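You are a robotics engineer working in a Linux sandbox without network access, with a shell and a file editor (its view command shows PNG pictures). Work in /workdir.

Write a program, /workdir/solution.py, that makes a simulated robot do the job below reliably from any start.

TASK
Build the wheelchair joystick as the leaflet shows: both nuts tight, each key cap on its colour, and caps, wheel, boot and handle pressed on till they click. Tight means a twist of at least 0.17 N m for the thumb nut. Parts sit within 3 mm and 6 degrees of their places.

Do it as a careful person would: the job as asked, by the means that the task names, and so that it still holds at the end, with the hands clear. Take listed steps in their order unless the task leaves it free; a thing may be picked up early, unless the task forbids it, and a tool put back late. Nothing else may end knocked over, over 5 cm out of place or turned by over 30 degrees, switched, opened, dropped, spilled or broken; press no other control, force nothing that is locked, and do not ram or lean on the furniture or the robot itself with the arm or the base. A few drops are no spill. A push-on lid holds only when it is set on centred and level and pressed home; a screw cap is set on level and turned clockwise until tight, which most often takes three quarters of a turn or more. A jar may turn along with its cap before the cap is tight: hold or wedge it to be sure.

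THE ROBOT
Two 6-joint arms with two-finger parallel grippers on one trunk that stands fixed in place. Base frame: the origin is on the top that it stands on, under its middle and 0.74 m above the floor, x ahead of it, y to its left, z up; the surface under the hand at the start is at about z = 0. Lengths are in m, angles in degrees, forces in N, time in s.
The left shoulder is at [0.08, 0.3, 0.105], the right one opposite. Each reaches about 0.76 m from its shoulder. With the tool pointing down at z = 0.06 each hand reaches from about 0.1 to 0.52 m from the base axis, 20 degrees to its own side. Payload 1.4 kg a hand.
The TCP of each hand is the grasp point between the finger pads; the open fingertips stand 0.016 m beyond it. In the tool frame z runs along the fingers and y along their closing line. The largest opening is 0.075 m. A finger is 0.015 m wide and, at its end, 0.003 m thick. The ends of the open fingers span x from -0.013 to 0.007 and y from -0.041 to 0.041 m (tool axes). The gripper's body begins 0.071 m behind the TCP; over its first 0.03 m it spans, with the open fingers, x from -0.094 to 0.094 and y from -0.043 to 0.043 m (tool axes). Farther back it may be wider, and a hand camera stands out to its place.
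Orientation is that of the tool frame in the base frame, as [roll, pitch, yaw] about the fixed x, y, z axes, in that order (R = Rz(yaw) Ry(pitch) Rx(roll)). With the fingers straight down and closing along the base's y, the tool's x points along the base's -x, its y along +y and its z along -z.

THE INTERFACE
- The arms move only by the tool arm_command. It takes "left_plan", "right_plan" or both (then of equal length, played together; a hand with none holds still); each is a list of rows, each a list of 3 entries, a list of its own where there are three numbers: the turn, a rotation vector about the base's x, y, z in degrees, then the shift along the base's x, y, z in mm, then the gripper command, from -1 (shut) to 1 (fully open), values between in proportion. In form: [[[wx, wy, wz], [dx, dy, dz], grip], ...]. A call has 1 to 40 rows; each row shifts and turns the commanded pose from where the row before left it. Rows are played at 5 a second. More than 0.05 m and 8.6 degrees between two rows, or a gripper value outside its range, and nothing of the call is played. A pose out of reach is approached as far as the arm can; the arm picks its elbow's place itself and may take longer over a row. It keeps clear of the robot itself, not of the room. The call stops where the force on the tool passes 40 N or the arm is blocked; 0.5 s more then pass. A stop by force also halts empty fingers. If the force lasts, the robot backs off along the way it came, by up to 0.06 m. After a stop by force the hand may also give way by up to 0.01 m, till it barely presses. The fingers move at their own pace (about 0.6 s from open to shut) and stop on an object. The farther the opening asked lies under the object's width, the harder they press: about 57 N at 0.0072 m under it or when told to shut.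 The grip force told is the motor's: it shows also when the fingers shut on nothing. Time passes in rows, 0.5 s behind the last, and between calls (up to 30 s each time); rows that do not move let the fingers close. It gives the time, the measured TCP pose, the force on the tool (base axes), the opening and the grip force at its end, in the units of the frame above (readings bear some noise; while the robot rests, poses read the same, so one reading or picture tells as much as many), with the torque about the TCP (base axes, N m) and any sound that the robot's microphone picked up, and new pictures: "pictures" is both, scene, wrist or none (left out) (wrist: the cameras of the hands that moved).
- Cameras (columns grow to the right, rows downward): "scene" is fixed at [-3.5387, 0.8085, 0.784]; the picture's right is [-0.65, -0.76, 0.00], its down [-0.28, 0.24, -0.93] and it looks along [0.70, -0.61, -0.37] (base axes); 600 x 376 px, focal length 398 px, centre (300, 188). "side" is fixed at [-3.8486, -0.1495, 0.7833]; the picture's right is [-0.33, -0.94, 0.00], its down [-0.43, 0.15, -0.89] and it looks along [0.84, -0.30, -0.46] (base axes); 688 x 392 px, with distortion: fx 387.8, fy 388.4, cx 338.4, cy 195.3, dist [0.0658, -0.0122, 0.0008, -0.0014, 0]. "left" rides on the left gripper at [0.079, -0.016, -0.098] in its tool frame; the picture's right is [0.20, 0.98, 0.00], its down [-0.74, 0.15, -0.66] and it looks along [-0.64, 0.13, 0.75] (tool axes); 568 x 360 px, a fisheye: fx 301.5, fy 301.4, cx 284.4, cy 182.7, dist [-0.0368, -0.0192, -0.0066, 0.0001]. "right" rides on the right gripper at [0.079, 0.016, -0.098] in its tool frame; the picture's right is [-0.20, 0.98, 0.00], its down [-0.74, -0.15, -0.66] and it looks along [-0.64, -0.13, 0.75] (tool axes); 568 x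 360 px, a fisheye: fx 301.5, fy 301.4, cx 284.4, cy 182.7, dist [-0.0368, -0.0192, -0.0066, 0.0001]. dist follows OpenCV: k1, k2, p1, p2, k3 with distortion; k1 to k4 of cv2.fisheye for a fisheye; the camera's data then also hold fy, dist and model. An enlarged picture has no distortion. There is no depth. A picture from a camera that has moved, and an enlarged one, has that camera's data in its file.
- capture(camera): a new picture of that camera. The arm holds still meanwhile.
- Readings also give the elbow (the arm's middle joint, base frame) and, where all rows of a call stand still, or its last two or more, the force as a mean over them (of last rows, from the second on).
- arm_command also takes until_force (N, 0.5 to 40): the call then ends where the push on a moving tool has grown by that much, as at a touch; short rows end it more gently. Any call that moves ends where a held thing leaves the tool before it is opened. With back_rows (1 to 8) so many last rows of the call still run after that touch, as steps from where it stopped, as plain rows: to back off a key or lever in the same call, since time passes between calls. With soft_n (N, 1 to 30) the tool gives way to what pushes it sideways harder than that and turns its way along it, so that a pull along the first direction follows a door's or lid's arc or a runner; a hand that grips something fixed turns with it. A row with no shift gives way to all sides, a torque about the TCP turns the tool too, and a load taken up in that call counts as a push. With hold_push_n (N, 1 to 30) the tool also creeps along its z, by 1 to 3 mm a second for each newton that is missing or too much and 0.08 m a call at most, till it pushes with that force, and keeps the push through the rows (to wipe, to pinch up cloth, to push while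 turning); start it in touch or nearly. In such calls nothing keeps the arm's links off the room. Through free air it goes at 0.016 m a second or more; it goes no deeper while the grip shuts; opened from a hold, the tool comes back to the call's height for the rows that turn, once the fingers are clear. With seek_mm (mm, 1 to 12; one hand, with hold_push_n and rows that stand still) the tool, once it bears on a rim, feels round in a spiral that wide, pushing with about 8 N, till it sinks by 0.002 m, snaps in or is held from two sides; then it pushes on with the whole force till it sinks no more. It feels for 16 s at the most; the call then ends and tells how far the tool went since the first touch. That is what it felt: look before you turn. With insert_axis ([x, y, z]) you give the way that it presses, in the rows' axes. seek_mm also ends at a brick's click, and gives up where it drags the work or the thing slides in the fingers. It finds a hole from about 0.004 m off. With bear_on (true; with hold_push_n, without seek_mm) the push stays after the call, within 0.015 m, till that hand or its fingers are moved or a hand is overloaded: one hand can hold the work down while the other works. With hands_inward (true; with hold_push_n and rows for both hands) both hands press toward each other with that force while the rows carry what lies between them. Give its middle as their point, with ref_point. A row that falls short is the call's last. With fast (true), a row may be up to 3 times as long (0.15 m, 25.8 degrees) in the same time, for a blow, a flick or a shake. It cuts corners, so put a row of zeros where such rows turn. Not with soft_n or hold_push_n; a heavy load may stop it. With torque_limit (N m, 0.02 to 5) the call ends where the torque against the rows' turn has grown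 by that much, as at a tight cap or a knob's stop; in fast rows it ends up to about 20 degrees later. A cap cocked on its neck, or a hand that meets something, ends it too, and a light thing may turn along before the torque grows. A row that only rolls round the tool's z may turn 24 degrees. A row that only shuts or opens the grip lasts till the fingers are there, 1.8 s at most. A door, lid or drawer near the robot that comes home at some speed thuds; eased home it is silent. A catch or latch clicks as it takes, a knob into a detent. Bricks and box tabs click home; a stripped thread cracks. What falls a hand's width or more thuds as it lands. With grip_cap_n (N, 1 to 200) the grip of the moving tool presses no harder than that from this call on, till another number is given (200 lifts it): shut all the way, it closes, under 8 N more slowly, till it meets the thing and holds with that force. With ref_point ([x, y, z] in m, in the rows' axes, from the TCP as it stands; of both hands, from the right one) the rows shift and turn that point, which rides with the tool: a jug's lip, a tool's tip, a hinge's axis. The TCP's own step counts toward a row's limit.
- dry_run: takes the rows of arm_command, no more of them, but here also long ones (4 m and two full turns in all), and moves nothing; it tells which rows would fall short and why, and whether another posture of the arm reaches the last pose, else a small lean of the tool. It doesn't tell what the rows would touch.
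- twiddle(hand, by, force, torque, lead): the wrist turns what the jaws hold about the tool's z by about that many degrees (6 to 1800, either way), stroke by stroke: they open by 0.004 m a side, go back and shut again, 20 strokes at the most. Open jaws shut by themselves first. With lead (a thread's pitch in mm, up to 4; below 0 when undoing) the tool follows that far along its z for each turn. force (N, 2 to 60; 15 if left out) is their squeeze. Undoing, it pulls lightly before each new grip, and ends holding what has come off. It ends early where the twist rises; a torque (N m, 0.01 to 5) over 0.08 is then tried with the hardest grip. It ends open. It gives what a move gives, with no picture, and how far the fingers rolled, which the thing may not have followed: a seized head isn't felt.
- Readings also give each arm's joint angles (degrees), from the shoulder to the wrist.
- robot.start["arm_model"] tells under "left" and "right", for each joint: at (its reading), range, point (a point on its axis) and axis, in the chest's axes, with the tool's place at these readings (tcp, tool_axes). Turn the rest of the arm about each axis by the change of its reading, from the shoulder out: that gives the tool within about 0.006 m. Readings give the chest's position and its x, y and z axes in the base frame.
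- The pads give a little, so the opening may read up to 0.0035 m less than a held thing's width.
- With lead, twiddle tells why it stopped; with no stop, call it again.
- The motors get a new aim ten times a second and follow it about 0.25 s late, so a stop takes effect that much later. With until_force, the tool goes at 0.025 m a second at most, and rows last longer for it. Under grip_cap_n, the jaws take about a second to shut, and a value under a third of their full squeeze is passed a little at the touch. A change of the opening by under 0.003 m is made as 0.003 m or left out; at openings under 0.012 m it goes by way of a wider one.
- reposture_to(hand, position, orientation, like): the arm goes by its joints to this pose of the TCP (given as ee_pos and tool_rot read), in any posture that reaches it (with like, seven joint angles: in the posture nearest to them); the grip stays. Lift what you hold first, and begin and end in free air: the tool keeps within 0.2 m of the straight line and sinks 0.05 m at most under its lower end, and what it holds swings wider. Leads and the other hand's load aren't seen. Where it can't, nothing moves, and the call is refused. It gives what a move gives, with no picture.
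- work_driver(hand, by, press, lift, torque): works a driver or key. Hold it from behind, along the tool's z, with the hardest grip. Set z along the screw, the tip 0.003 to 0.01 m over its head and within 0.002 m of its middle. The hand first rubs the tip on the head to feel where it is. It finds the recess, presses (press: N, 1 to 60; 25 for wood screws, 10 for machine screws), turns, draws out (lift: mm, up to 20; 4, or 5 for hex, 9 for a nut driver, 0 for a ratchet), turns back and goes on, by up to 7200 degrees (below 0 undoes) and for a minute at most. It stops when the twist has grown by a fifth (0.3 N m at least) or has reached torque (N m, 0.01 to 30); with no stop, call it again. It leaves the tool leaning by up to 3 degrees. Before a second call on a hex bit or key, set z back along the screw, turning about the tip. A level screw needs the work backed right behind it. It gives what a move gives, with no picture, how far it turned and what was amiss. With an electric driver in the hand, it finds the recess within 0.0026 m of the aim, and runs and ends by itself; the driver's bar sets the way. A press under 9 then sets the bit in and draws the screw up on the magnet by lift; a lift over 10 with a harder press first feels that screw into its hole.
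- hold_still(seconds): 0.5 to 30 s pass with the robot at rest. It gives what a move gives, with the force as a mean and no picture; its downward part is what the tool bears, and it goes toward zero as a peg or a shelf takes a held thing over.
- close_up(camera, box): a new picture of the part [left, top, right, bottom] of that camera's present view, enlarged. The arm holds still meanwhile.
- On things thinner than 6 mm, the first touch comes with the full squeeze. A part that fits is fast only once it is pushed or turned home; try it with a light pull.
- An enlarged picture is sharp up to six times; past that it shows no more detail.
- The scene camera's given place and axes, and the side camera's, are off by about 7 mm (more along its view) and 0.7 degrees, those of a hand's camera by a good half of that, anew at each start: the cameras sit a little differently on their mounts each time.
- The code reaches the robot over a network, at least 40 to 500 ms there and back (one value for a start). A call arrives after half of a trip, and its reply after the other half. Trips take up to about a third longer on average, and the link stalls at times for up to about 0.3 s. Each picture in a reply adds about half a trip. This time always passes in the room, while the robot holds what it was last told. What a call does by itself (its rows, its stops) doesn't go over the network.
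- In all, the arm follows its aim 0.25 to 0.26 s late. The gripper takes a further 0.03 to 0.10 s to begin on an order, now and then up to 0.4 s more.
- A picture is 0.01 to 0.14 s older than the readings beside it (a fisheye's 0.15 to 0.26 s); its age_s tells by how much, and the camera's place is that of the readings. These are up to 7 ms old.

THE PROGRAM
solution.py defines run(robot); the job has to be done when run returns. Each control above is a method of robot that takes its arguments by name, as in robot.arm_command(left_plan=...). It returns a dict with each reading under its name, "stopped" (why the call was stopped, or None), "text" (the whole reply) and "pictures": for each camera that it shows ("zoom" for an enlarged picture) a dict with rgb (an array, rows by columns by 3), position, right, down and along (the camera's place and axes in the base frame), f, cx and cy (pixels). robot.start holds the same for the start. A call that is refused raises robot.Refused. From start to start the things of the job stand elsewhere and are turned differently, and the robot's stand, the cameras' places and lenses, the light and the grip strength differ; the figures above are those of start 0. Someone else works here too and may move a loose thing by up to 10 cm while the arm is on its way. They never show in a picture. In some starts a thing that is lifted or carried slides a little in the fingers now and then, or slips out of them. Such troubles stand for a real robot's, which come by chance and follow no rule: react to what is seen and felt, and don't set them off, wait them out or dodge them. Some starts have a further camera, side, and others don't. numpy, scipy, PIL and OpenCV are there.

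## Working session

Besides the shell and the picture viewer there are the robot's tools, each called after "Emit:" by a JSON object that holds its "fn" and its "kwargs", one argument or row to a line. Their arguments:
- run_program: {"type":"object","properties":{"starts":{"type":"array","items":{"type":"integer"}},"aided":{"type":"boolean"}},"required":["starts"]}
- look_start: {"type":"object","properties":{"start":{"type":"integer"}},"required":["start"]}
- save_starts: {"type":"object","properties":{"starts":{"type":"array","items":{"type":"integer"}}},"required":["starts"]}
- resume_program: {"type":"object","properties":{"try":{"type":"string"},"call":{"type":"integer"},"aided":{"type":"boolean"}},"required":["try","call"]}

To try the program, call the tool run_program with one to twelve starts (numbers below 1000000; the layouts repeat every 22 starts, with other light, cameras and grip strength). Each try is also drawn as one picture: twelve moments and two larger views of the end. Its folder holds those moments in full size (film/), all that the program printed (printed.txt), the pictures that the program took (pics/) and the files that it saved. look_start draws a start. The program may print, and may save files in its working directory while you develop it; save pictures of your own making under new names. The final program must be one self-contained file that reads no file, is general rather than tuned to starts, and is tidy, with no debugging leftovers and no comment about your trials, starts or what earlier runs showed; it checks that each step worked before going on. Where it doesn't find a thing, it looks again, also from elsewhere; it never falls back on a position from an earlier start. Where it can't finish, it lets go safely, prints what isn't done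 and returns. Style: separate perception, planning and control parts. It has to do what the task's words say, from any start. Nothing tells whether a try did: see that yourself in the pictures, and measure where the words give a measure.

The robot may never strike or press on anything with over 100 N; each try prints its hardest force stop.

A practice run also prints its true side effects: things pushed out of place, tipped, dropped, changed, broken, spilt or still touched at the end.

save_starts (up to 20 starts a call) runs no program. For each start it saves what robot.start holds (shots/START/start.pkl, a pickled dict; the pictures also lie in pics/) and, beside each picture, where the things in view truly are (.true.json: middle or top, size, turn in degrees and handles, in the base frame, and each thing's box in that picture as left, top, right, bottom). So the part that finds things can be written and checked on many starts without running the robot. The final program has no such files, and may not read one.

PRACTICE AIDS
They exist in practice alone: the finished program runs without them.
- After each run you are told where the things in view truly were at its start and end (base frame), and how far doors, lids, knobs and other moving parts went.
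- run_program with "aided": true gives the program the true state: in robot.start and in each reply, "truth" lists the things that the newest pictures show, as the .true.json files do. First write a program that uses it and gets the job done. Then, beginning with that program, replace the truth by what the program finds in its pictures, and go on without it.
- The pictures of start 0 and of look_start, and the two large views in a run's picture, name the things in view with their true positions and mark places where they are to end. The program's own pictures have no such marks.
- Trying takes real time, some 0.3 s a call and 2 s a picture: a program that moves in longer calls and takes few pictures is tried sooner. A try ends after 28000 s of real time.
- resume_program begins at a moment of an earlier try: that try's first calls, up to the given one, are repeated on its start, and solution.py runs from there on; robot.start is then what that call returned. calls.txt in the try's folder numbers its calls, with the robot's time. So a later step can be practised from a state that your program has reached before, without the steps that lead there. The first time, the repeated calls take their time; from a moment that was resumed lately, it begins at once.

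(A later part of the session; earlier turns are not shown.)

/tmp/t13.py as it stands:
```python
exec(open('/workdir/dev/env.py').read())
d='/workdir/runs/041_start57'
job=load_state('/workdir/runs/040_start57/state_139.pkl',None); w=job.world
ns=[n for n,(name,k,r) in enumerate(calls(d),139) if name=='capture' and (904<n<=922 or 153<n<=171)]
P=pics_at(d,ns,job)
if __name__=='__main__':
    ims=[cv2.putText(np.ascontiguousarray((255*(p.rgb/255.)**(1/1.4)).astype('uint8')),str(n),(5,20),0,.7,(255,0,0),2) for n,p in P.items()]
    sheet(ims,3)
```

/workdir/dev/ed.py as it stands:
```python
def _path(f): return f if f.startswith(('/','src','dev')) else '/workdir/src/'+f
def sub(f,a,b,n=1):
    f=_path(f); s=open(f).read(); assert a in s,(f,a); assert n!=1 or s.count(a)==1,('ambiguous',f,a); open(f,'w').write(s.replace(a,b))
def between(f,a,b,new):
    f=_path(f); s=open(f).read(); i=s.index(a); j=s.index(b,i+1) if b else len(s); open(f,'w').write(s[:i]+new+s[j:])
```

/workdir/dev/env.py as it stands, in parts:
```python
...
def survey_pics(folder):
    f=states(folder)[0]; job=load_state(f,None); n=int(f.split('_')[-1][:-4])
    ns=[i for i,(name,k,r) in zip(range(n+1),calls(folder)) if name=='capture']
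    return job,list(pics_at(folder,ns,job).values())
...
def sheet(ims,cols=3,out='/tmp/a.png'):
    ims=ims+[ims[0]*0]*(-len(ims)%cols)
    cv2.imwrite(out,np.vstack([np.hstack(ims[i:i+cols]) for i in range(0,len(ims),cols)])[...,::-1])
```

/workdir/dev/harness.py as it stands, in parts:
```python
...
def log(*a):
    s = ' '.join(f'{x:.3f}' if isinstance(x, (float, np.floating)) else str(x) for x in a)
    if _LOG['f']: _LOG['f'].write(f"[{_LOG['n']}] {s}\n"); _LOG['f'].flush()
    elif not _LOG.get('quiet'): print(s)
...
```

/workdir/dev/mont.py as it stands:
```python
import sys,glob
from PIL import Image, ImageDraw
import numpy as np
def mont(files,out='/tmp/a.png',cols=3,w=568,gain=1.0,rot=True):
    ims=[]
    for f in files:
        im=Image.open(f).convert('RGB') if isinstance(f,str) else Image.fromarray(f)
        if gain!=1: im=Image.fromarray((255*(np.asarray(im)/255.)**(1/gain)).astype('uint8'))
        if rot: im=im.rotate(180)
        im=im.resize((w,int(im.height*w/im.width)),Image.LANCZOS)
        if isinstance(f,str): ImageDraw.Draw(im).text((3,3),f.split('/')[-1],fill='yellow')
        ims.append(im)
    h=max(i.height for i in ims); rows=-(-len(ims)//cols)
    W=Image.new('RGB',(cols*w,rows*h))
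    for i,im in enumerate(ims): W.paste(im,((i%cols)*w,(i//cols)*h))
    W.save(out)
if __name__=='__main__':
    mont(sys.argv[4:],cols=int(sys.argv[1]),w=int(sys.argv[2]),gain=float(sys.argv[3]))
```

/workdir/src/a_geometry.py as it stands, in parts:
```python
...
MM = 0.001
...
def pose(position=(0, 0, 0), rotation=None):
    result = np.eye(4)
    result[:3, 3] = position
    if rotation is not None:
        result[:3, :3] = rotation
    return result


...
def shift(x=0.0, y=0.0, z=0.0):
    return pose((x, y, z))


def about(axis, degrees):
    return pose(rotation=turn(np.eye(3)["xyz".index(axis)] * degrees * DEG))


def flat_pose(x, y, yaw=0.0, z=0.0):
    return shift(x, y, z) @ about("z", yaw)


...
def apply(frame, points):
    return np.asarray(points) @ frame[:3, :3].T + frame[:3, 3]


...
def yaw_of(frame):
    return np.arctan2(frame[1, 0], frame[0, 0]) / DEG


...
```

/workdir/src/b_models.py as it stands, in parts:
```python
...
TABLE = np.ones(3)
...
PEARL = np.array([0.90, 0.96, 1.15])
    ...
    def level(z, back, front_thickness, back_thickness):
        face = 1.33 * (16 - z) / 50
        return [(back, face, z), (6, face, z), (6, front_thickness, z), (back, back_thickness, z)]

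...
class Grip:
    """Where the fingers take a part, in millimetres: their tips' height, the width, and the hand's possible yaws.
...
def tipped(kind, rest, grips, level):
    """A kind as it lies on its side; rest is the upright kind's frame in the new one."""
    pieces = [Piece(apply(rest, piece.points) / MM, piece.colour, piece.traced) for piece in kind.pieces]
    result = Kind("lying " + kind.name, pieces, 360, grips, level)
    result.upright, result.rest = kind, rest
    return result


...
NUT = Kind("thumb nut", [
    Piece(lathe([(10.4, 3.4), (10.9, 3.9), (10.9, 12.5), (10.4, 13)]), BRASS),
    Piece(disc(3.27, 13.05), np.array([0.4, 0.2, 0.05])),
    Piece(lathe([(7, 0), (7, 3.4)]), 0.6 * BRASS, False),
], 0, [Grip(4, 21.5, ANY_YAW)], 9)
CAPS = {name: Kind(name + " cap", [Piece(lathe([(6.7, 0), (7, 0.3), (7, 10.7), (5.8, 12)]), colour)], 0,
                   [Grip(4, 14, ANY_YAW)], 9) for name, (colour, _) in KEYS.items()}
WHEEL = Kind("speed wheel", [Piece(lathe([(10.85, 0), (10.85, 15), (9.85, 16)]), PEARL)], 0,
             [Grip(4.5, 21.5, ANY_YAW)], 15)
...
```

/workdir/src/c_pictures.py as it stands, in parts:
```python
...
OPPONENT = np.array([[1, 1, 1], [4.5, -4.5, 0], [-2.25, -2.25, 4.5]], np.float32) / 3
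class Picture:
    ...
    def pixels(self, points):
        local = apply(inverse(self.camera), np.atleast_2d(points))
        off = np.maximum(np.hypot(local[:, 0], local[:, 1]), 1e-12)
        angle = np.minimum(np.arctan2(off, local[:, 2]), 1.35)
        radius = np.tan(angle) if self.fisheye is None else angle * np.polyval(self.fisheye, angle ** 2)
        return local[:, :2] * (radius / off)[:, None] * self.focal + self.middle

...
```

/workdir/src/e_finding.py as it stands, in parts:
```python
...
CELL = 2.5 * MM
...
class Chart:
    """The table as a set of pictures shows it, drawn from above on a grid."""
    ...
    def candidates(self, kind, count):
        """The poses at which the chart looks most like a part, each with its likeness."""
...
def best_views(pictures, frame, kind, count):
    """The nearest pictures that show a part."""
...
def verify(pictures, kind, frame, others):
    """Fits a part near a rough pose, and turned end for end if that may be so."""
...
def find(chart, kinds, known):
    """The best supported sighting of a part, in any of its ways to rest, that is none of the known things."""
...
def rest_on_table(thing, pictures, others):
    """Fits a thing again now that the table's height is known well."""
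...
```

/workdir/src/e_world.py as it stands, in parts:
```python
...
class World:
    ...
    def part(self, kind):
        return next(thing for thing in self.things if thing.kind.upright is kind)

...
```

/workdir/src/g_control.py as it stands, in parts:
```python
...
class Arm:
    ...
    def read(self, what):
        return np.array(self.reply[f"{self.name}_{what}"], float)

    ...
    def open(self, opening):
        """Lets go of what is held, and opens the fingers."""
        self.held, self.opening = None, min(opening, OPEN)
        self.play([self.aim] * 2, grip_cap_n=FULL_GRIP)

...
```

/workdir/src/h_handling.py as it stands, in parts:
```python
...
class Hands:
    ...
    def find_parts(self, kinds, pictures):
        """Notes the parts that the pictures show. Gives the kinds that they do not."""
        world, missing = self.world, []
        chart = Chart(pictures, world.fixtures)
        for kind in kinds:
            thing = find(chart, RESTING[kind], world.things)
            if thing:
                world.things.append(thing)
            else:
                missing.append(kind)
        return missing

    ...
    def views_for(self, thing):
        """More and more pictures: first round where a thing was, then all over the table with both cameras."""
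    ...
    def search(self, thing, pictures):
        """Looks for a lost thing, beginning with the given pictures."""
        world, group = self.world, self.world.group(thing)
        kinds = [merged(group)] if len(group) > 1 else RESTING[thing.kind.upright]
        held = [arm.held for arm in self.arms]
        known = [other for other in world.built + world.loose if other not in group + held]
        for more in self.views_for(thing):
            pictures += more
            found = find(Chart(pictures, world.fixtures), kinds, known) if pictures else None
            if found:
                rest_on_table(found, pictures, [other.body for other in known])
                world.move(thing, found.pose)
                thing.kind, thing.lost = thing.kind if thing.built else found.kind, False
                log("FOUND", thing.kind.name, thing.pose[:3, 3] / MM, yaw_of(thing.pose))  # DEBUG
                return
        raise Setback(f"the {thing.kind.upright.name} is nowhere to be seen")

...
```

View /tmp/a.png

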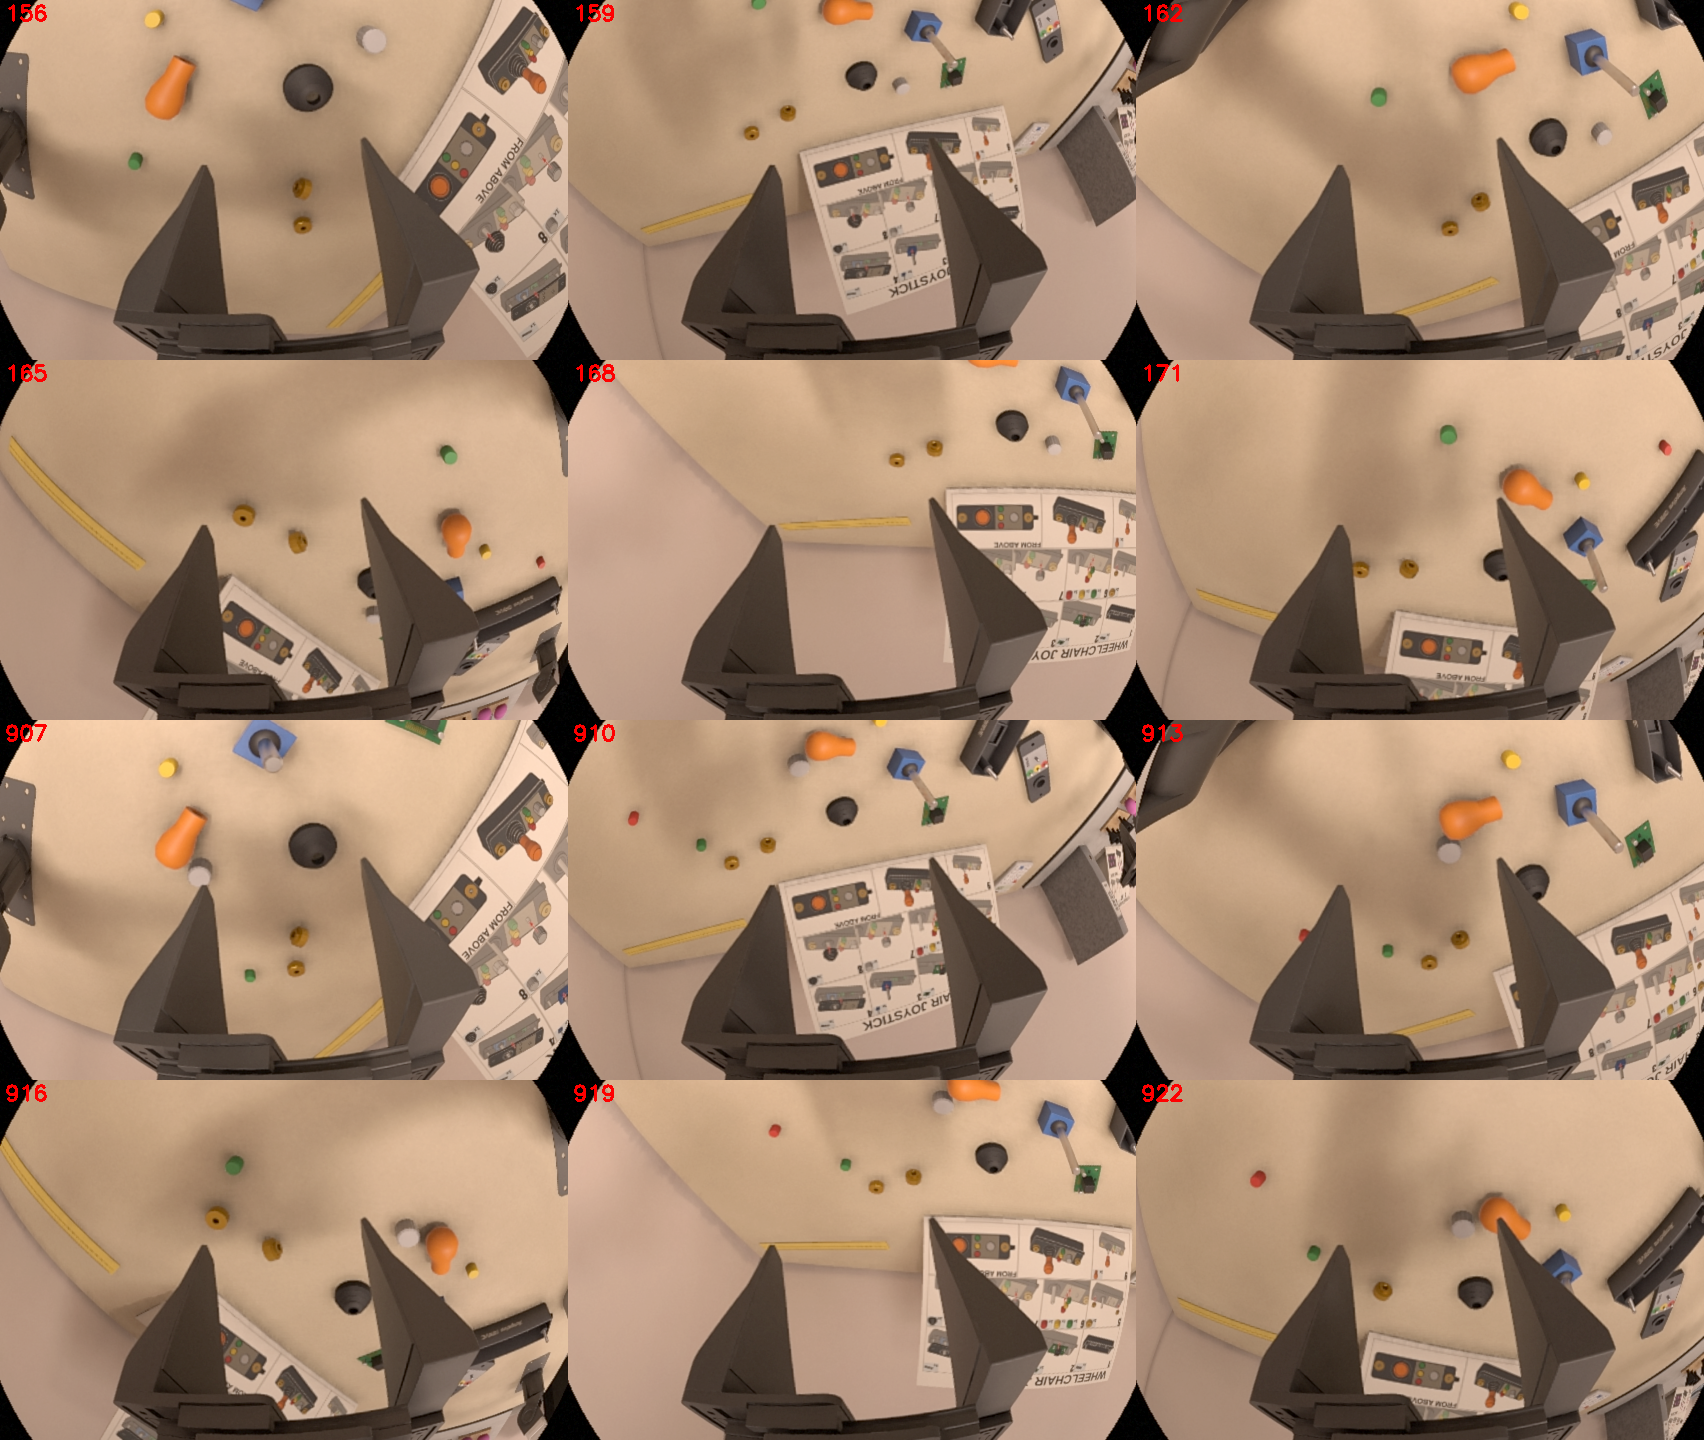

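```bash
cd /workdir; cat > /tmp/t14.py <<'E'
__name__='x'
exec(open('/tmp/t13.py').read())
pics=[p for n,p in P.items() if n>900]
known=[t for t in w.things if t.kind not in (WHEEL,NUT,CAPS['green'],CAPS['red'])]
for blinds in (w.fixtures, w.fixtures+[t.body for t in known]):
    t0=time.time(); ch=Chart(pics,blinds); print(time.time()-t0)
    f=find(ch,[WHEEL],known); print(f and f.pose[:3,3]/MM)
E
python3 /tmp/t14.py; cat src/c_pictures.py
```

```text
0.127410888671875
   candidate speed wheel [ 385. -655.    0.] 0.293 0.000 0.000 0.000
   candidate speed wheel [ 235.  -657.5    0. ] 0.269 0.000 0.000 0.000
   candidate speed wheel [ 255. -715.    0.] 0.262 0.000 0.000 0.000
   candidate speed wheel [ 282.5 -712.5    0. ] 0.175 0.000 0.000 0.000
None
0.23673033714294434
   candidate speed wheel [ 277.5 -225.     0. ] 0.729 0.535 166.118 -1.075
[ 278.75 -223.7    -1.07]
# ======================================================================================================================
# Perception: pictures, and fitting a model's outline to them
# ======================================================================================================================

OPPONENT = np.array([[1, 1, 1], [4.5, -4.5, 0], [-2.25, -2.25, 4.5]], np.float32) / 3


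class Picture:
    """A hand camera's picture. Its camera pose is the best known one; 'told' is the one from the motors."""

    def __init__(self, data):
        self.rgb = data["rgb"]
        self.size = np.array(self.rgb.shape[1::-1])
        self.focal = np.array([data["f"], data.get("fy", data["f"])])
        self.middle = np.array([data["cx"], data["cy"]]) - 0.5
        self.fisheye = np.r_[data["dist"][::-1], 1] if data.get("model") == "fisheye" else None
        self.told = pose(data["position"], square_up(np.array([data["right"], data["down"], data["along"]]).T))
        self.camera = self.told
        self.calibration = self.table_colour = self.told_tool = self.opening = self.load = None

    def colours(self):
        """Brightness, redness and blueness relative to the table top."""
        return (self.rgb / self.table_colour).astype(np.float32) @ OPPONENT.T

    @property
    def tool(self):
        return self.camera @ inverse(self.calibration.mount)

    @property
    def hand(self):
        return hand_model(round(self.opening / MM)), self.tool

    @property
    def riders(self):
        """The hand, and what it holds."""
        return [self.hand] + ([(self.load[0], self.tool @ self.load[1])] if self.load else [])

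    def table_top(self):
        """Which pixels show bare table, by its hue. Patches of shadow on a wall come near it, but not on average."""
        brightness, redness, blueness = cv2.split(cv2.blur(self.colours, (5, 5)))
        mask = (brightness > 0.4) & (np.abs(redness) < 0.1 * brightness)
        mask &= (blueness < 0.07 * brightness) & (blueness > -0.15 * brightness)
        patch = cv2.connectedComponents(mask.astype(np.uint8))[1]
        return mask & (np.bincount(patch.ravel(), (blueness - 0.035 * brightness).ravel()) < 0)[patch]

    def pixels(self, points):
        local = apply(inverse(self.camera), np.atleast_2d(points))
        off = np.maximum(np.hypot(local[:, 0], local[:, 1]), 1e-12)
        angle = np.minimum(np.arctan2(off, local[:, 2]), 1.35)
        radius = np.tan(angle) if self.fisheye is None else angle * np.polyval(self.fisheye, angle ** 2)
        return local[:, :2] * (radius / off)[:, None] * self.focal + self.middle

    def local_rays(self, pixels):
        flat = (np.atleast_2d(pixels) - self.middle) / self.focal
        radius = np.maximum(np.hypot(flat[:, 0], flat[:, 1]), 1e-12)
        angle = np.arctan(radius)
        if self.fisheye is not None:
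            for _ in range(8):
                angle = np.minimum(radius / np.polyval(self.fisheye, angle ** 2), 1.35)
        return np.c_[flat * (np.sin(angle) / radius)[:, None], np.cos(angle)]

    def rays(self, pixels):
        return self.local_rays(pixels) @ self.camera[:3, :3].T

    def on_level(self, pixels, height):
        """Where the pixels' rays meet a level plane."""
        rays = self.rays(pixels)
        return self.camera[:3, 3] + rays * (height - self.camera[2, 3]) / np.minimum(rays[:, 2:], -1e-3)

    def inside(self, pixels, margin=2.0):
        result = np.all((pixels > margin) & (pixels < self.size - 1 - margin), axis=1)
        if self.fisheye is not None:
            result &= np.linalg.norm((pixels - self.middle) / self.focal, axis=1) < 0.9
        return result

    def sample(self, pixels):
        grid = np.asarray(pixels, np.float32).reshape(len(pixels), -1, 2)
        values = cv2.remap(self.colours, grid, None, cv2.INTER_LINEAR, borderMode=cv2.BORDER_REPLICATE)
        return values.reshape(*np.shape(pixels)[:-1], 3)

    def scale_at(self, point):
        """Pixels per metre at a point."""
        return self.focal[0] / np.linalg.norm(point - self.camera[:3, 3])


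def first_hits(scene, eye, rays):
    """For each ray: the distance, the colour and the identity of the first piece that it meets, or of the table."""
    depth = np.full(len(rays), np.inf)
    colour = np.tile(TABLE, (len(rays), 1))
    identity = np.zeros(len(rays), np.int64)
    for pieces, frame in scene:
        local_eye, local_rays = apply(inverse(frame), eye), rays @ frame[:3, :3]
        for piece in pieces:
            reach = piece.hit(local_eye, local_rays)
            nearer = reach < depth
            depth[nearer], colour[nearer], identity[nearer] = reach[nearer], piece.colour, id(piece)
    return depth, colour, identity


def visible_outline(picture, pieces, frame, others, spacing=4.0):
    """Outline points that can be seen: place, direction, outward picture normal and expected colour step."""
    eye = picture.camera[:3, 3]
    rows = []
    for piece in (piece for piece in pieces if piece.traced):
        starts, ends = (apply(frame, corners) for corners in piece.outline(apply(inverse(frame), eye)))
        lengths = np.linalg.norm(picture.pixels(ends) - picture.pixels(starts), axis=1)
        bounds = np.cumsum(np.minimum(lengths, 2000))
        marks = np.arange(spacing / 2, bounds[-1] if len(bounds) else 0, spacing)
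        if len(marks):
            edge = np.searchsorted(bounds, marks)
            share = (bounds[edge] - marks) / np.minimum(lengths, 2000)[edge]
            rows.append((starts[edge] + share[:, None] * (ends - starts)[edge], unit(ends - starts)[edge],
                         np.tile(apply(frame, piece.centre), (len(marks), 1)),
                         np.tile(piece.colour, (len(marks), 1))))
    if not rows:
        return (np.zeros((0, 3)),) * 4
    points, directions, centres, own = (np.concatenate(column) for column in zip(*rows))
    keep = picture.inside(picture.pixels(points), 4)
    points, directions, centres, own = points[keep], directions[keep], centres[keep], own[keep]
    outward = unit(np.cross(directions, points - eye))
    outward *= np.sign(np.sum(outward * (points - centres), axis=1))[:, None]
    reach = np.linalg.norm(points - eye, axis=1)
    margin = np.maximum(1.5 * reach / picture.focal[0], 0.5 * MM)[:, None]
    scene = [(pieces, frame)] + list(others)
    depth_in, colour_in, _ = first_hits(scene, eye, unit(points - outward * margin - eye))
    depth_out, colour_out, _ = first_hits(scene, eye, unit(points + outward * margin - eye))
    step = (colour_out - own) @ OPPONENT.T
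    seen = (np.abs(colour_in - own).sum(1) < 0.2) & (np.linalg.norm(step, axis=1) > 0.17)
    seen &= (depth_in > reach - 8 * MM) & (depth_out > reach - 2.5 * margin[:, 0])
    return points[seen], directions[seen], outward[seen], step[seen]


def find_edges(picture, points, directions, outward, steps, search):
    """Looks across the outline for the expected colour step. Gives the edge's rays and which were found."""
    pixels = picture.pixels(points)
    along = unit(picture.pixels(points + directions * 1e-4) - pixels)
    normal = along[:, ::-1] * (1, -1)
    normal *= np.sign(np.sum(normal * (picture.pixels(points + outward * 1e-4) - pixels), axis=1))[:, None]
    span = max(search * picture.scale_at(points.mean(0)), 2.5)
    pitch = max(0.5, span / 30)
    offsets = np.arange(-span - 3, span + 3 + pitch, pitch)
    lines = pixels[:, None] + normal[:, None] * offsets[:, None]
    colours = sum(picture.sample(lines + along[:, None] * side) for side in (-1.3, 0, 1.3)) / 3
    profile = np.einsum("nkc,nc->nk", colours, steps / np.sum(steps ** 2, axis=1, keepdims=True))
    blur = max(0.9, 0.13 * MM * picture.scale_at(points.mean(0)), pitch) / pitch
    slope = gaussian_filter1d(profile, blur, axis=1, order=1, mode="nearest") * blur * 2.5
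    peaks = (slope[:, 1:-1] >= slope[:, :-2]) & (slope[:, 1:-1] > slope[:, 2:]) & (np.abs(offsets[1:-1]) <= span)
    merit = np.where(peaks, np.minimum(slope[:, 1:-1], 0.6) * (1 - 0.5 * (offsets[1:-1] / span) ** 2), 0)
    best, rows = merit.argmax(1) + 1, np.arange(len(points))
    before, top, after = slope[rows, best - 1], slope[rows, best], slope[rows, best + 1]
    offset = offsets[best] + pitch * np.clip((after - before) / np.maximum(4 * top - 2 * before - 2 * after, 1e-9),
                                             -0.5, 0.5)
    return picture.rays(pixels + normal * offset[:, None]), merit.max(1) > 0.11


class Fit:
    """A fitted pose, and how much of its visible outline lies on edges.

    support is that share for the whole outline, and weakest for those stretches that face the worst supported way.
    """

    def __init__(self, frame, length=0.0, support=0.0, weakest=0.0):
        self.pose, self.length, self.support, self.weakest = frame, length, support, weakest

    @property
    def merit(self):
        """The length of outline that lies on edges, less that which does not."""
        return self.length * (2 - 1 / max(self.support, 0.01))

    def good(self, support=0.5, length=15 * MM):
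        return self.support >= support and self.length >= length and self.weakest >= support / 2


def fit_outline(pictures, pieces, prior, spread, others=(), searches=(4 * MM, 2 * MM, 1 * MM, 0.6 * MM), pivot=None):
    """Moves a model from its prior pose till its outline lies on the pictures' edges.

    spread holds the prior's deviations: three turns in degrees and three shifts in millimetres. They count about the
    model's origin in the base axes, or else about the pivot in its axes.
    """
    basis = np.eye(6) if pivot is None else np.kron(np.eye(2), pivot[:3, :3].T) @ carried((pivot - prior)[:3, 3])
    stiffness = basis.T @ np.diag((np.array(spread, float) * np.repeat([DEG, MM], 3)) ** -2) @ basis
    frame, fit = prior, Fit(prior)
    ways = np.array([(np.cos(angle), np.sin(angle), 0) for angle in np.arange(0, np.pi, np.pi / 12)])
    for search in searches:
        rows, expected, facing = [], 0.0, np.full(len(ways), 1e-9)
        for picture in pictures:
            points, directions, outward, steps = visible_outline(picture, pieces, frame, others)
            if len(points) >= 4:
                rays, found = find_edges(picture, points, directions, outward, steps, search)
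                eye = picture.camera[:3, 3]
                pixel = np.linalg.norm(points - eye, axis=1) / picture.focal[0]
                expected += pixel.sum()
                facing += pixel @ (outward @ ways.T) ** 2
                rows.append(np.c_[apply(inverse(frame), points), unit(np.cross(directions, rays)),
                                  np.tile(eye, (len(points), 1)), pixel][found])
        if sum(map(len, rows)) < 4:
            return Fit(frame)
        local, normals, eyes, pixel = np.split(np.concatenate(rows), [3, 6, 9], axis=1)
        pixel = pixel[:, 0]
        noise = 0.08 * MM + 0.3 * pixel
        for width in (1.0, 0.6, 0.35, 0.25, 0.2):
            points = apply(frame, local)
            errors = np.sum((points - eyes) * normals, axis=1)
            slopes = np.c_[np.cross(points - frame[:3, 3], normals), normals]
            share = 1 / (1 + (errors / np.maximum(search * width, 1.3 * noise)) ** 2) ** 2
            weights = share * np.minimum(4 * pixel / (4 * MM), 0.5) / noise ** 2
            information = slopes.T @ (slopes * weights[:, None])
            pull = slopes.T @ (weights * errors) + stiffness @ step_between(prior, frame)
            frame = nudge(frame, -np.linalg.solve(information + stiffness, pull))
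        met = pixel * (np.abs(errors) < 0.25 * MM + 0.7 * pixel)
        fit = Fit(frame, 4 * met.sum(), met.sum() / expected, np.min(met @ (normals @ ways.T) ** 2 / facing))
    return fit
```

```bash
cd /workdir; rm -rf src_bak12; cp -r src src_bak12; python3 - <<'E'
exec(open('/workdir/dev/ed.py').read())
sub('h_handling.py','''        chart = Chart(pictures, world.fixtures)
        for kind in kinds:''','''        chart = Chart(pictures, world.fixtures + world.bodies())
        for kind in kinds:''')
sub('h_handling.py','''        known = [other for other in world.built + world.loose if other not in group + held]
        for more in self.views_for(thing):
            pictures += more
            found = find(Chart(pictures, world.fixtures), kinds, known) if pictures else None
            if found:
                rest_on_table(found, pictures, [other.body for other in known])
''','''        known = [other for other in world.built + world.loose if other not in group + held]
        bodies = [other.body for other in known]
        for more in self.views_for(thing):
            pictures += more
            found = find(Chart(pictures, world.fixtures + bodies), kinds, known) if pictures else None
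            if found:
                rest_on_table(found, pictures, bodies)
''')
E
grep -H "slipped" runs/03[4-9]*/log.txt runs/040*/log.txt | cut -c1-120; ls -d runs/03[4-9]* runs/040* | wc -l; grep -h SETBACK runs/03[4-9]*/log.txt runs/040*/log.txt | cut -d' ' -f3- | sort | uniq -c | sort -rn
```

```text
runs/034_start9/log.txt:[800] SETBACK the handle slipped out of the fingers
runs/035_start13/log.txt:[756] SETBACK the rubber boot slipped out of the fingers
runs/035_start16/log.txt:[243] SETBACK the cover slipped out of the fingers
runs/036_start34/log.txt:[160] SETBACK the circuit board slipped out of the fingers
runs/036_start34/log.txt:[285] SETBACK the cover slipped out of the fingers
runs/037_start26/log.txt:[749] SETBACK the handle slipped out of the fingers
runs/039_start49/log.txt:[356] SETBACK the thumb nut slipped out of the fingers
runs/040_start52/log.txt:[243] SETBACK the cover slipped out of the fingers
runs/040_start54/log.txt:[451] SETBACK the thumb nut slipped out of the fingers
runs/040_start55/log.txt:[169] SETBACK the circuit board slipped out of the fingers
runs/040_start59/log.txt:[222] SETBACK the case slipped out of the fingers
62
     12 something keeps the fingers from the thumb nut
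     10 there is no free way for the hand
      9 the thumb nut is nowhere to be seen
      8 the stick unit does not go into its seat
      6 the case cannot be brought within reach
      5 the cover is not where it was
      5 the circuit board is not where it was
      4 the thumb nut is not where it was
      4 the rubber boot is not where it was
      4 the red cap does not go into its seat
      3 the green cap is not where it was
      3 the cover slipped out of the fingers
      3 something keeps the fingers from the circuit board
      2 the thumb nut slipped out of the fingers
      2 the thumb nut does not go into its seat
      2 the handle slipped out of the fingers
      2 the hand does not follow its aim
      2 the circuit board slipped out of the fingers
      1 the yellow cap is not where it was
      1 the thumb nut is not in its seat
      1 the rubber boot slipped out of the fingers
      1 the red cap is not where it was
      1 the handle is not where it was
      1 the hand was stopped
      1 the case slipped out of the fingers
      1 a straight move is out of reach
```

```bash
cd /workdir; cat > /tmp/t15.py <<'E'
__name__='x'
exec(open('/tmp/t13.py').read())
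def on_side(kind, tips, width):
    return tipped(kind, shift(z=kind.high[0]) @ about("y", 90) @ shift(z=-kind.high[2]/2), [Grip(tips, width, (0, 180))], kind.high[0]/MM)
LN=on_side(NUT,4.5,21.5)
LC={n:on_side(k,2.5,14) for n,k in CAPS.items()}
LW=on_side(WHEEL,4.5,21.5)
for sel in (lambda n:n<900, lambda n:n>900):
    pics=[p for n,p in P.items() if sel(n)]
    known=[t for t in w.things if t.kind not in (WHEEL,NUT,CAPS['green'],CAPS['red'])]
    ch=Chart(pics,w.fixtures+[t.body for t in known])
    for k in (NUT,LN,CAPS['green'],LC['green'],WHEEL,LW):
        for fr,like in ch.candidates(k,3):
            if like<0.35: continue
            fit=verify(pics,k,fr,[t.body for t in known])
            alt=[verify(pics,k,fr@about('z',a),[t.body for t in known]) for a in range(0,180,30)] if k.period else []
            print(k.name,fr[:2,3]/MM,round(yaw_of(fr)),'like %.2f sup %.2f weak %.2f len %.0f'%(like,fit.support,fit.weakest,fit.length/MM),fit.pose[:3,3]/MM,round(yaw_of(fit.pose)),[(round(yaw_of(f.pose)),round(f.support,2)) for f in alt])
E
python3 /tmp/t15.py; grep -E "TRUTH thumb|TOPPLED" runs/041_start57/log.txt | cut -c1-200
```

```text
thumb nut [ 432.5 -310. ] 0 like 0.91 sup 0.99 weak 0.98 len 426 [ 433.74 -309.28   -1.64] 11 []
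thumb nut [ 405. -255.] 0 like 0.90 sup 0.72 weak 0.67 len 304 [ 405.02 -256.45    0.46] 1 []
thumb nut [ 622.5 -325. ] 0 like 0.42 sup 0.42 weak 0.16 len 89 [ 620.67 -324.91    0.44] 0 []
lying thumb nut [ 402.5 -257.5] 0 like 0.87 sup 0.83 weak 0.68 len 349 [ 405.31 -256.31   -1.63] -179 [(-179, np.float64(0.83)), (-174, np.float64(0.8)), (-126, np.float64(0.54)), (102, np.float64(0.55)), (135, np.float64(0.56)), (175, np.float64(0.84))]
lying thumb nut [ 430. -310.] 180 like 0.79 sup 0.56 weak 0.52 len 245 [ 436.   -309.84   -3.77] -179 [(-179, np.float64(0.56)), (-151, np.float64(0.62)), (-137, np.float64(0.53)), (99, np.float64(0.47)), (129, np.float64(0.61)), (160, np.float64(0.48))]
lying thumb nut [ 620. -320.] -90 like 0.47 sup 0.47 weak 0.35 len 46 [ 617.78 -319.71   -0.34] -92 [(-92, np.float64(0.47)), (120, np.float64(0.22)), (150, np.float64(0.29)), (-179, np.float64(0.29)), (-151, np.float64(0.21)), (-116, np.float64(0.36))]
green cap [ 235.  -282.5] 0 like 0.84 sup 1.00 weak 1.00 len 200 [ 234.38 -283.16   -0.73] -13 []
lying green cap [ 235.  -282.5] 0 like 0.89 sup 0.75 weak 0.62 len 149 [ 234.21 -283.05   -1.12] 1 [(1, np.float64(0.75)), (27, np.float64(0.61)), (55, np.float64(0.7)), (98, np.float64(0.88)), (-61, np.float64(0.76)), (-26, np.float64(0.69))]
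speed wheel [380.  -92.5] 0 like 0.57 sup 0.50 weak 0.46 len 173 [381.92 -93.71  -0.54] -13 []
speed wheel [ 155. -650.] 0 like 0.40 sup 0.00 weak 0.00 len 0 [ 155. -650.    0.] 0 []
speed wheel [ 490. -655.] 0 like 0.39 sup 0.00 weak 0.00 len 0 [ 490. -655.    0.] 0 []
lying speed wheel [382.5 -92.5] -90 like 0.48 sup 0.47 weak 0.38 len 142 [380.24 -94.94  -0.46] -76 [(-76, np.float64(0.47)), (119, np.float64(0.64)), (-34, np.float64(0.52)), (-2, np.float64(0.5)), (18, np.float64(0.49)), (62, np.float64(0.42))]
lying speed wheel [ 157.5 -662.5] -90 like 0.41 sup 0.00 weak 0.00 len 0 [ 157.5 -662.5    0. ] -90 [(-90, 0.0), (-60, 0.0), (-30, np.float64(0.3)), (0, 0.0), (30, 0.0), (60, 0.0)]
lying speed wheel [ 497.5 -660. ] -90 like 0.38 sup 0.00 weak 0.00 len 0 [ 497.5 -660.     0. ] -90 [(-90, 0.0), (-60, 0.0), (-30, 0.0), (180, np.float64(0.12)), (-149, np.float64(0.3)), (60, 0.0)]
thumb nut [ 432.5 -310. ] 0 like 0.90 sup 0.96 weak 0.91 len 401 [ 433.94 -309.76   -1.94] -8 []
thumb nut [ 405.  -257.5] 0 like 0.88 sup 0.67 weak 0.58 len 286 [ 405.47 -256.6     0.21] 2 []
thumb nut [ 622.5 -322.5] 0 like 0.43 sup 0.51 weak 0.21 len 126 [ 623.8  -323.03   -0.62] 0 []
lying thumb nut [ 402.5 -257.5] 0 like 0.86 sup 0.84 weak 0.68 len 351 [ 405.67 -256.38   -1.92] 180 [(180, np.float64(0.84)), (-175, np.float64(0.8)), (-130, np.float64(0.53)), (-96, np.float64(0.55)), (125, np.float64(0.61)), (174, np.float64(0.78))]
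lying thumb nut [ 430. -310.] 180 like 0.79 sup 0.53 weak 0.47 len 210 [ 435.86 -309.48   -4.91] -174 [(-174, np.float64(0.53)), (-153, np.float64(0.64)), (-137, np.float64(0.52)), (88, np.float64(0.5)), (115, np.float64(0.42)), (160, np.float64(0.55))]
lying thumb nut [ 620. -320.] -90 like 0.47 sup 0.29 weak 0.21 len 53 [ 619.21 -321.65    0.65] 90 [(90, np.float64(0.29)), (120, np.float64(0.26)), (150, np.float64(0.23)), (-180, np.float64(0.3)), (-150, np.float64(0.22)), (-120, np.float64(0.35))]
green cap [ 387.5 -345. ] 0 like 0.89 sup 0.96 weak 0.93 len 242 [ 387.92 -346.46   -1.61] -10 []
lying green cap [ 387.5 -345. ] 90 like 0.90 sup 0.70 weak 0.61 len 170 [ 387.53 -346.85   -2.08] -87 [(-87, np.float64(0.7)), (-53, np.float64(0.69)), (157, np.float64(0.8)), (177, np.float64(0.78)), (14, np.float64(0.75)), (-113, np.float64(0.73))]
speed wheel [ 277.5 -225. ] 0 like 0.73 sup 0.54 weak 0.44 len 166 [ 278.75 -223.7    -1.07] 2 []
lying speed wheel [ 280.  -222.5] 90 like 0.65 sup 0.49 weak 0.39 len 166 [ 279.89 -224.     -2.85] -82 [(-82, np.float64(0.49)), (105, np.float64(0.45)), (159, np.float64(0.47)), (16, np.float64(0.44)), (28, np.float64(0.46)), (76, np.float64(0.43))]
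[147]       TRUTH thumb nut [ 321. -236.    7.] yaw -4.000 tilt 0 moved [-1.  1.  0.]
[149]       TRUTH thumb nut [ 320. -236.   32.] yaw -4.000 tilt 0 moved [-1.  0. 25.]
[150]       TRUTH thumb nut [ 321. -236.   32.] yaw -4.000 tilt 0 moved [1. 0. 0.]
[151]       TRUTH thumb nut [ 410. -258.   33.] yaw -3.000 tilt 0 moved [ 89. -22.   1.]
[152]       TRUTH thumb nut [ 406. -261.   10.] yaw -3.000 tilt 90 moved [ -4.  -3. -23.]
[171] TOPPLED thumb nut [array([ 406., -261.,   10.]), -3.0, 90]
```

```bash
cd /workdir; cat > /tmp/t16.py <<'E'
import glob,re,collections,numpy as np,pickle
T=collections.defaultdict(list); F=collections.defaultdict(list)
for d in sorted(glob.glob('/workdir/runs/03[4-7]*')+glob.glob('/workdir/runs/040*')):
    L=open(d+'/log.txt').read().splitlines()
    found=[]
    for l in L:
        if '] found' in l: found=[(m[1],np.array(m[2].replace(',',' ').split(),float)) for m in re.finditer(r"\('([a-z ]+)', array\(\[([^\]]+)\]\)",l)]
        m=re.match(r'\[\d+\] FOUND ([a-z ]+) \[([^\]]+)\]',l)
        if m: found.append((m[1],np.array(m[2].split(),float)))
    for l in L:
        m=re.match(r'\[(\d+)\]\s+candidate ([a-z ]+) \[([^\]]+)\] (\S+) (\S+) (\S+)',l)
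        if m:
            p=np.array(m[3].split(),float); k=m[2]
            ok=any(n==k and np.linalg.norm(q[:2]-p[:2])<25 for n,q in found)
            (T if ok else F)[k].append((round(float(m[4])+float(m[5]),2),float(m[4]),float(m[5]),d[-11:],m[1]))
for k in T:
    print(k,len(T[k]),'true low',[t[0] for t in sorted(T[k])[:6]],'med',np.median([t[0] for t in T[k]]),'| false high',sorted(F[k])[::-1][:3])
E
python3 /tmp/t16.py
```

```text
cover 65 true low [1.43, 1.46, 1.46, 1.49, 1.51, 1.51] med 1.67 | false high []
case 61 true low [1.17, 1.18, 1.22, 1.4, 1.43, 1.46] med 1.64 | false high [(1.18, 0.696, 0.488, '036_start40', '75'), (0.6, 0.412, 0.186, '/035_start6', '91'), (0.54, 0.314, 0.224, '037_start50', '88')]
circuit board 67 true low [1.16, 1.17, 1.23, 1.3, 1.33, 1.35] med 1.55 | false high [(0.57, 0.322, 0.244, '036_start39', '91'), (0.55, 0.343, 0.209, '035_start17', '94'), (0.55, 0.273, 0.275, '035_start17', '94')]
stick unit 60 true low [1.11, 1.23, 1.24, 1.25, 1.25, 1.26] med 1.39 | false high [(0.6, 0.499, 0.099, '040_start52', '76'), (0.56, 0.442, 0.123, '037_start30', '76'), (0.56, 0.421, 0.142, '/035_start7', '82')]
lying handle 66 true low [1.57, 1.58, 1.58, 1.61, 1.62, 1.62] med 1.745 | false high []
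rubber boot 62 true low [1.66, 1.67, 1.68, 1.71, 1.71, 1.71] med 1.83 | false high [(1.74, 0.85, 0.887, '040_start51', '72'), (1.7, 0.852, 0.852, '037_start29', '76'), (1.6, 0.865, 0.739, '/035_start7', '82')]
thumb nut 146 true low [1.37, 1.37, 1.41, 1.41, 1.46, 1.48] med 1.79 | false high [(0.9, 0.491, 0.405, '036_start39', '996'), (0.9, 0.491, 0.405, '036_start39', '976'), (0.9, 0.491, 0.405, '036_start39', '1047')]
speed wheel 65 true low [0.69, 0.78, 0.87, 0.91, 1.04, 1.08] med 1.4 | false high [(0.73, 0.392, 0.333, '037_start61', '85'), (0.67, 0.538, 0.136, '036_start40', '75'), (0.66, 0.445, 0.212, '040_start57', '93')]
green cap 63 true low [1.7, 1.71, 1.72, 1.73, 1.74, 1.75] med 1.88 | false high []
yellow cap 63 true low [1.38, 1.41, 1.44, 1.52, 1.53, 1.55] med 1.91 | false high [(0.68, 0.564, 0.119, '/034_start8', '76'), (0.53, 0.527, 0.0, '/034_start8', '76')]
red cap 62 true low [1.5, 1.53, 1.57, 1.59, 1.61, 1.62] med 1.87 | false high [(1.18, 0.73, 0.445, '036_start23', '93'), (0.93, 0.751, 0.175, '/034_start2', '94')]
```

```bash
cd /workdir; for x in "040_start51 rubber" "037_start29 rubber" "036_start23 red" "034_start2 red" "036_start40 case"; do set -- $x; echo == $x; grep -E "candidate $2|FOUND $2" runs/$1/log.txt | cut -c1-120; grep "] found" runs/$1/log.txt | grep -oE "\('$2[a-z ]*', array\([^)]*\), [A-Za-z]*"; done; for d in runs/03[4-7]* runs/040*; do echo -n "$d: "; grep -E "candidate speed" $d/log.txt | awk '{n=NF; printf "%s %s+%s; ", $1, $(n-3), $(n-2)}' | cut -c1-150; done | awk -F'[ +;]' '$3+$4<1.15'
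```

```text
== 040_start51 rubber
[72]    candidate rubber boot [ 610. -265.    0.] 0.850 0.887 395.812 -10.194
[650]    candidate rubber boot [ 670. -355.    0.] 0.750 1.000 187.225 -1.625
[650] FOUND rubber boot [ 669.52 -357.54   -0.04] 8.677
('rubber boot', array([ 635.07, -266.88,   -0.  ]), False
== 037_start29 rubber
[76]    candidate rubber boot [ 610. -260.    0.] 0.852 0.852 407.629 -10.207
('rubber boot', array([ 634.62, -266.7 ,   -0.03]), False
== 036_start23 red
[93]    candidate red cap [ 422.5 -325.     0. ] 0.916 0.582 147.217 -1.857
[93]    candidate red cap [655.  412.5   0. ] 0.730 0.445 23.434 -0.398
('red cap', array([ 423.91, -327.3 ,    0.11]), False
== 034_start2 red
[94]    candidate red cap [ 530.  -367.5    0. ] 0.897 0.675 177.853 -1.662
[94]    candidate red cap [227.5 417.5   0. ] 0.751 0.175 45.034 5.521
[917]    candidate red cap [ 497.5 -362.5    0. ] 0.856 0.779 162.956 -1.107
[917] FOUND red cap [ 498.84 -361.44   -0.07] -2.848
[940]    candidate red cap [ 497.5 -360.     0. ] 0.848 0.775 162.188 -0.968
[940] FOUND red cap [ 498.59 -361.43   -0.07] -1.680
('red cap', array([ 532.16, -371.02,   -0.04]), False
== 036_start40 case
[75]    candidate case [245. 185.   0.] 0.789 0.784 1770.290 -3.925
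[75]    candidate case [-60. 530.   0.] 0.696 0.488 633.708 5.533
('case', array([253.26, 182.06,  -0.06]), False
runs/035_start15: [94] 0.587+0.497; [94] 0.312+0.320; [94] 0.254+0.136; [94] 0.243+0.000; [94] 0.215+0.000; 
runs/036_start37: [94] 0.534+0.503; [94] 0.516+0.124; [94] 0.390+0.000; [94] 0.300+0.000; [94] 0.276+0.000; [94] 0.254+0.231; 
runs/037_start30: [76] 0.763+0.384; [76] 0.382+0.000; [76] 0.358+0.000; [76] 0.356+0.000; [76] 0.333+0.000; [76] 0.259+0.364; 
runs/037_start49: [91] 0.607+0.511; [91] 0.274+0.000; [91] 0.224+0.000; 
runs/040_start52: [76] 0.776+0.365; [76] 0.492+0.000; [76] 0.445+0.000; [76] 0.285+0.205; 
runs/040_start59: [94] 0.473+0.000; [94] 0.391+0.230; [94] 0.281+0.218; [94] 0.277+0.000; [94] 0.277+0.416; [94] 0.259+0.000; [140] 0.384+0.000; [140] 0.383+0.487; [140
```

```bash
cd /workdir; grep -E "candidate speed|FOUND|SETBACK|STATE" runs/040_start59/log.txt | cut -c1-120 | head -50;  grep "] found" runs/040_start59/log.txt | grep -oE "\('speed[a-z ]*', array\([^)]*\), [A-Za-z]*"; grep -lE "found.*True" runs/03[4-7]*/log.txt runs/040*/log.txt
```

```text
[94]    candidate speed wheel [ 737.5 -397.5    0. ] 0.473 0.000 0.000 0.000
[94]    candidate speed wheel [ 705.  -557.5    0. ] 0.391 0.230 27.222 1.249
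[94]    candidate speed wheel [-60.  50.   0.] 0.281 0.218 77.823 -1.215
[94]    candidate speed wheel [ 235. -855.    0.] 0.277 0.000 0.000 0.000
[94]    candidate speed wheel [ 67.5 -82.5   0. ] 0.277 0.416 138.516 0.327
[94]    candidate speed wheel [ -60.  -417.5    0. ] 0.259 0.000 0.000 0.000
[140]    candidate speed wheel [ -60. -420.    0.] 0.384 0.000 0.000 0.000
[140]    candidate speed wheel [ 67.5 -82.5   0. ] 0.383 0.487 164.662 0.509
[140]    candidate speed wheel [ 742.5 -205.     0. ] 0.340 0.000 0.000 0.000
[140]    candidate speed wheel [ 707.5 -567.5    0. ] 0.328 0.000 0.000 0.000
[140]    candidate speed wheel [ 757.5 -157.5    0. ] 0.314 0.233 55.753 3.654
[140]    candidate speed wheel [ 757.5 -277.5    0. ] 0.286 0.201 31.823 2.486
[140] STATE state_140.pkl
[158]    candidate speed wheel [ 67.5 -82.5   0. ] 0.203 0.576 77.385 -0.717
[158]    candidate speed wheel [ 207.5 -557.5    0. ] 0.173 0.000 0.000 0.000
[209]    candidate speed wheel [ 67.5 -82.5   0. ] 0.391 0.516 170.049 -1.273
[209]    candidate speed wheel [ -60.  -487.5    0. ] 0.298 0.000 0.000 0.000
[209]    candidate speed wheel [ 750. -380.    0.] 0.261 0.000 0.000 0.000
[209]    candidate speed wheel [ -60.  -447.5    0. ] 0.253 0.110 16.714 -0.006
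[209] FOUND speed wheel [ 67.08 -82.87  -0.09] -6.758
[222] SETBACK the case slipped out of the fingers
[242] FOUND case [ 356.42 -334.56   -1.02] 26.243
[326] STATE state_326.pkl
[355] STATE state_355.pkl
[419] STATE state_419.pkl
[556] STATE state_556.pkl
[691] STATE state_691.pkl
[725] STATE state_725.pkl
[754] STATE state_754.pkl
[784] STATE state_784.pkl
[834] STATE state_834.pkl
[891] STATE state_891.pkl
[964] STATE state_964.pkl
('speed wheel', array([300.,   0.,   0.]), True
runs/040_start59/log.txt
```

```bash
cd /workdir; cat > /tmp/t17.py <<'E'
exec(open('/workdir/dev/env.py').read())
ims=[]
for d,pl in (('040_start59',(0.067,-0.083)),('035_start15',None),('036_start37',None),('040_start52',None)):
    job,pics=survey_pics('/workdir/runs/'+d); w=job.world
    fr=flat_pose(*pl) if pl else w.part(WHEEL).pose
    row=[]
    for p in best_views(pics,fr,WHEEL,5):
        u=p.pixels(apply(fr,(0,0,0.008)))[0].astype(int); im=np.pad((255*(p.rgb/255.)**(1/1.4)).astype('uint8'),((45,45),(45,45),(0,0)))
        row.append(cv2.resize(im[u[1]:u[1]+90,u[0]:u[0]+90],(270,270),interpolation=cv2.INTER_CUBIC))
    ch=Chart(pics,w.fixtures); lv=ch.level(WHEEL.level); i=((fr[:2,3]-ch.low)/CELL).astype(int)
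    c=np.pad(lv,((20,20),(20,20),(0,0)))[i[0]:i[0]+40,i[1]:i[1]+40]
    row.append(cv2.resize(np.clip(128+c*300,0,255).astype('uint8'),(270,270),interpolation=cv2.INTER_NEAREST))
    print(d,fr[:3,3]/MM,c[18:23,18:23].mean((0,1)),OPPONENT@(PEARL-TABLE))
    ims+=row+[row[0]*0]*(6-len(row))
sheet(ims,6)
E
python3 /tmp/t17.py
```

```text
040_start59 [ 67. -83.   0.] [ 0.31 -0.17  0.49] [ 0.   -0.09  0.33]
035_start15 [ 67.42 -82.59   0.01] [ 0.27 -0.15  0.44] [ 0.   -0.09  0.33]
036_start37 [ 66.42 -82.25   0.01] [ 0.28 -0.16  0.45] [ 0.   -0.09  0.33]
040_start52 [ 109.53 -562.58    0.01] [-0.07 -0.06  0.25] [ 0.   -0.09  0.33]
```

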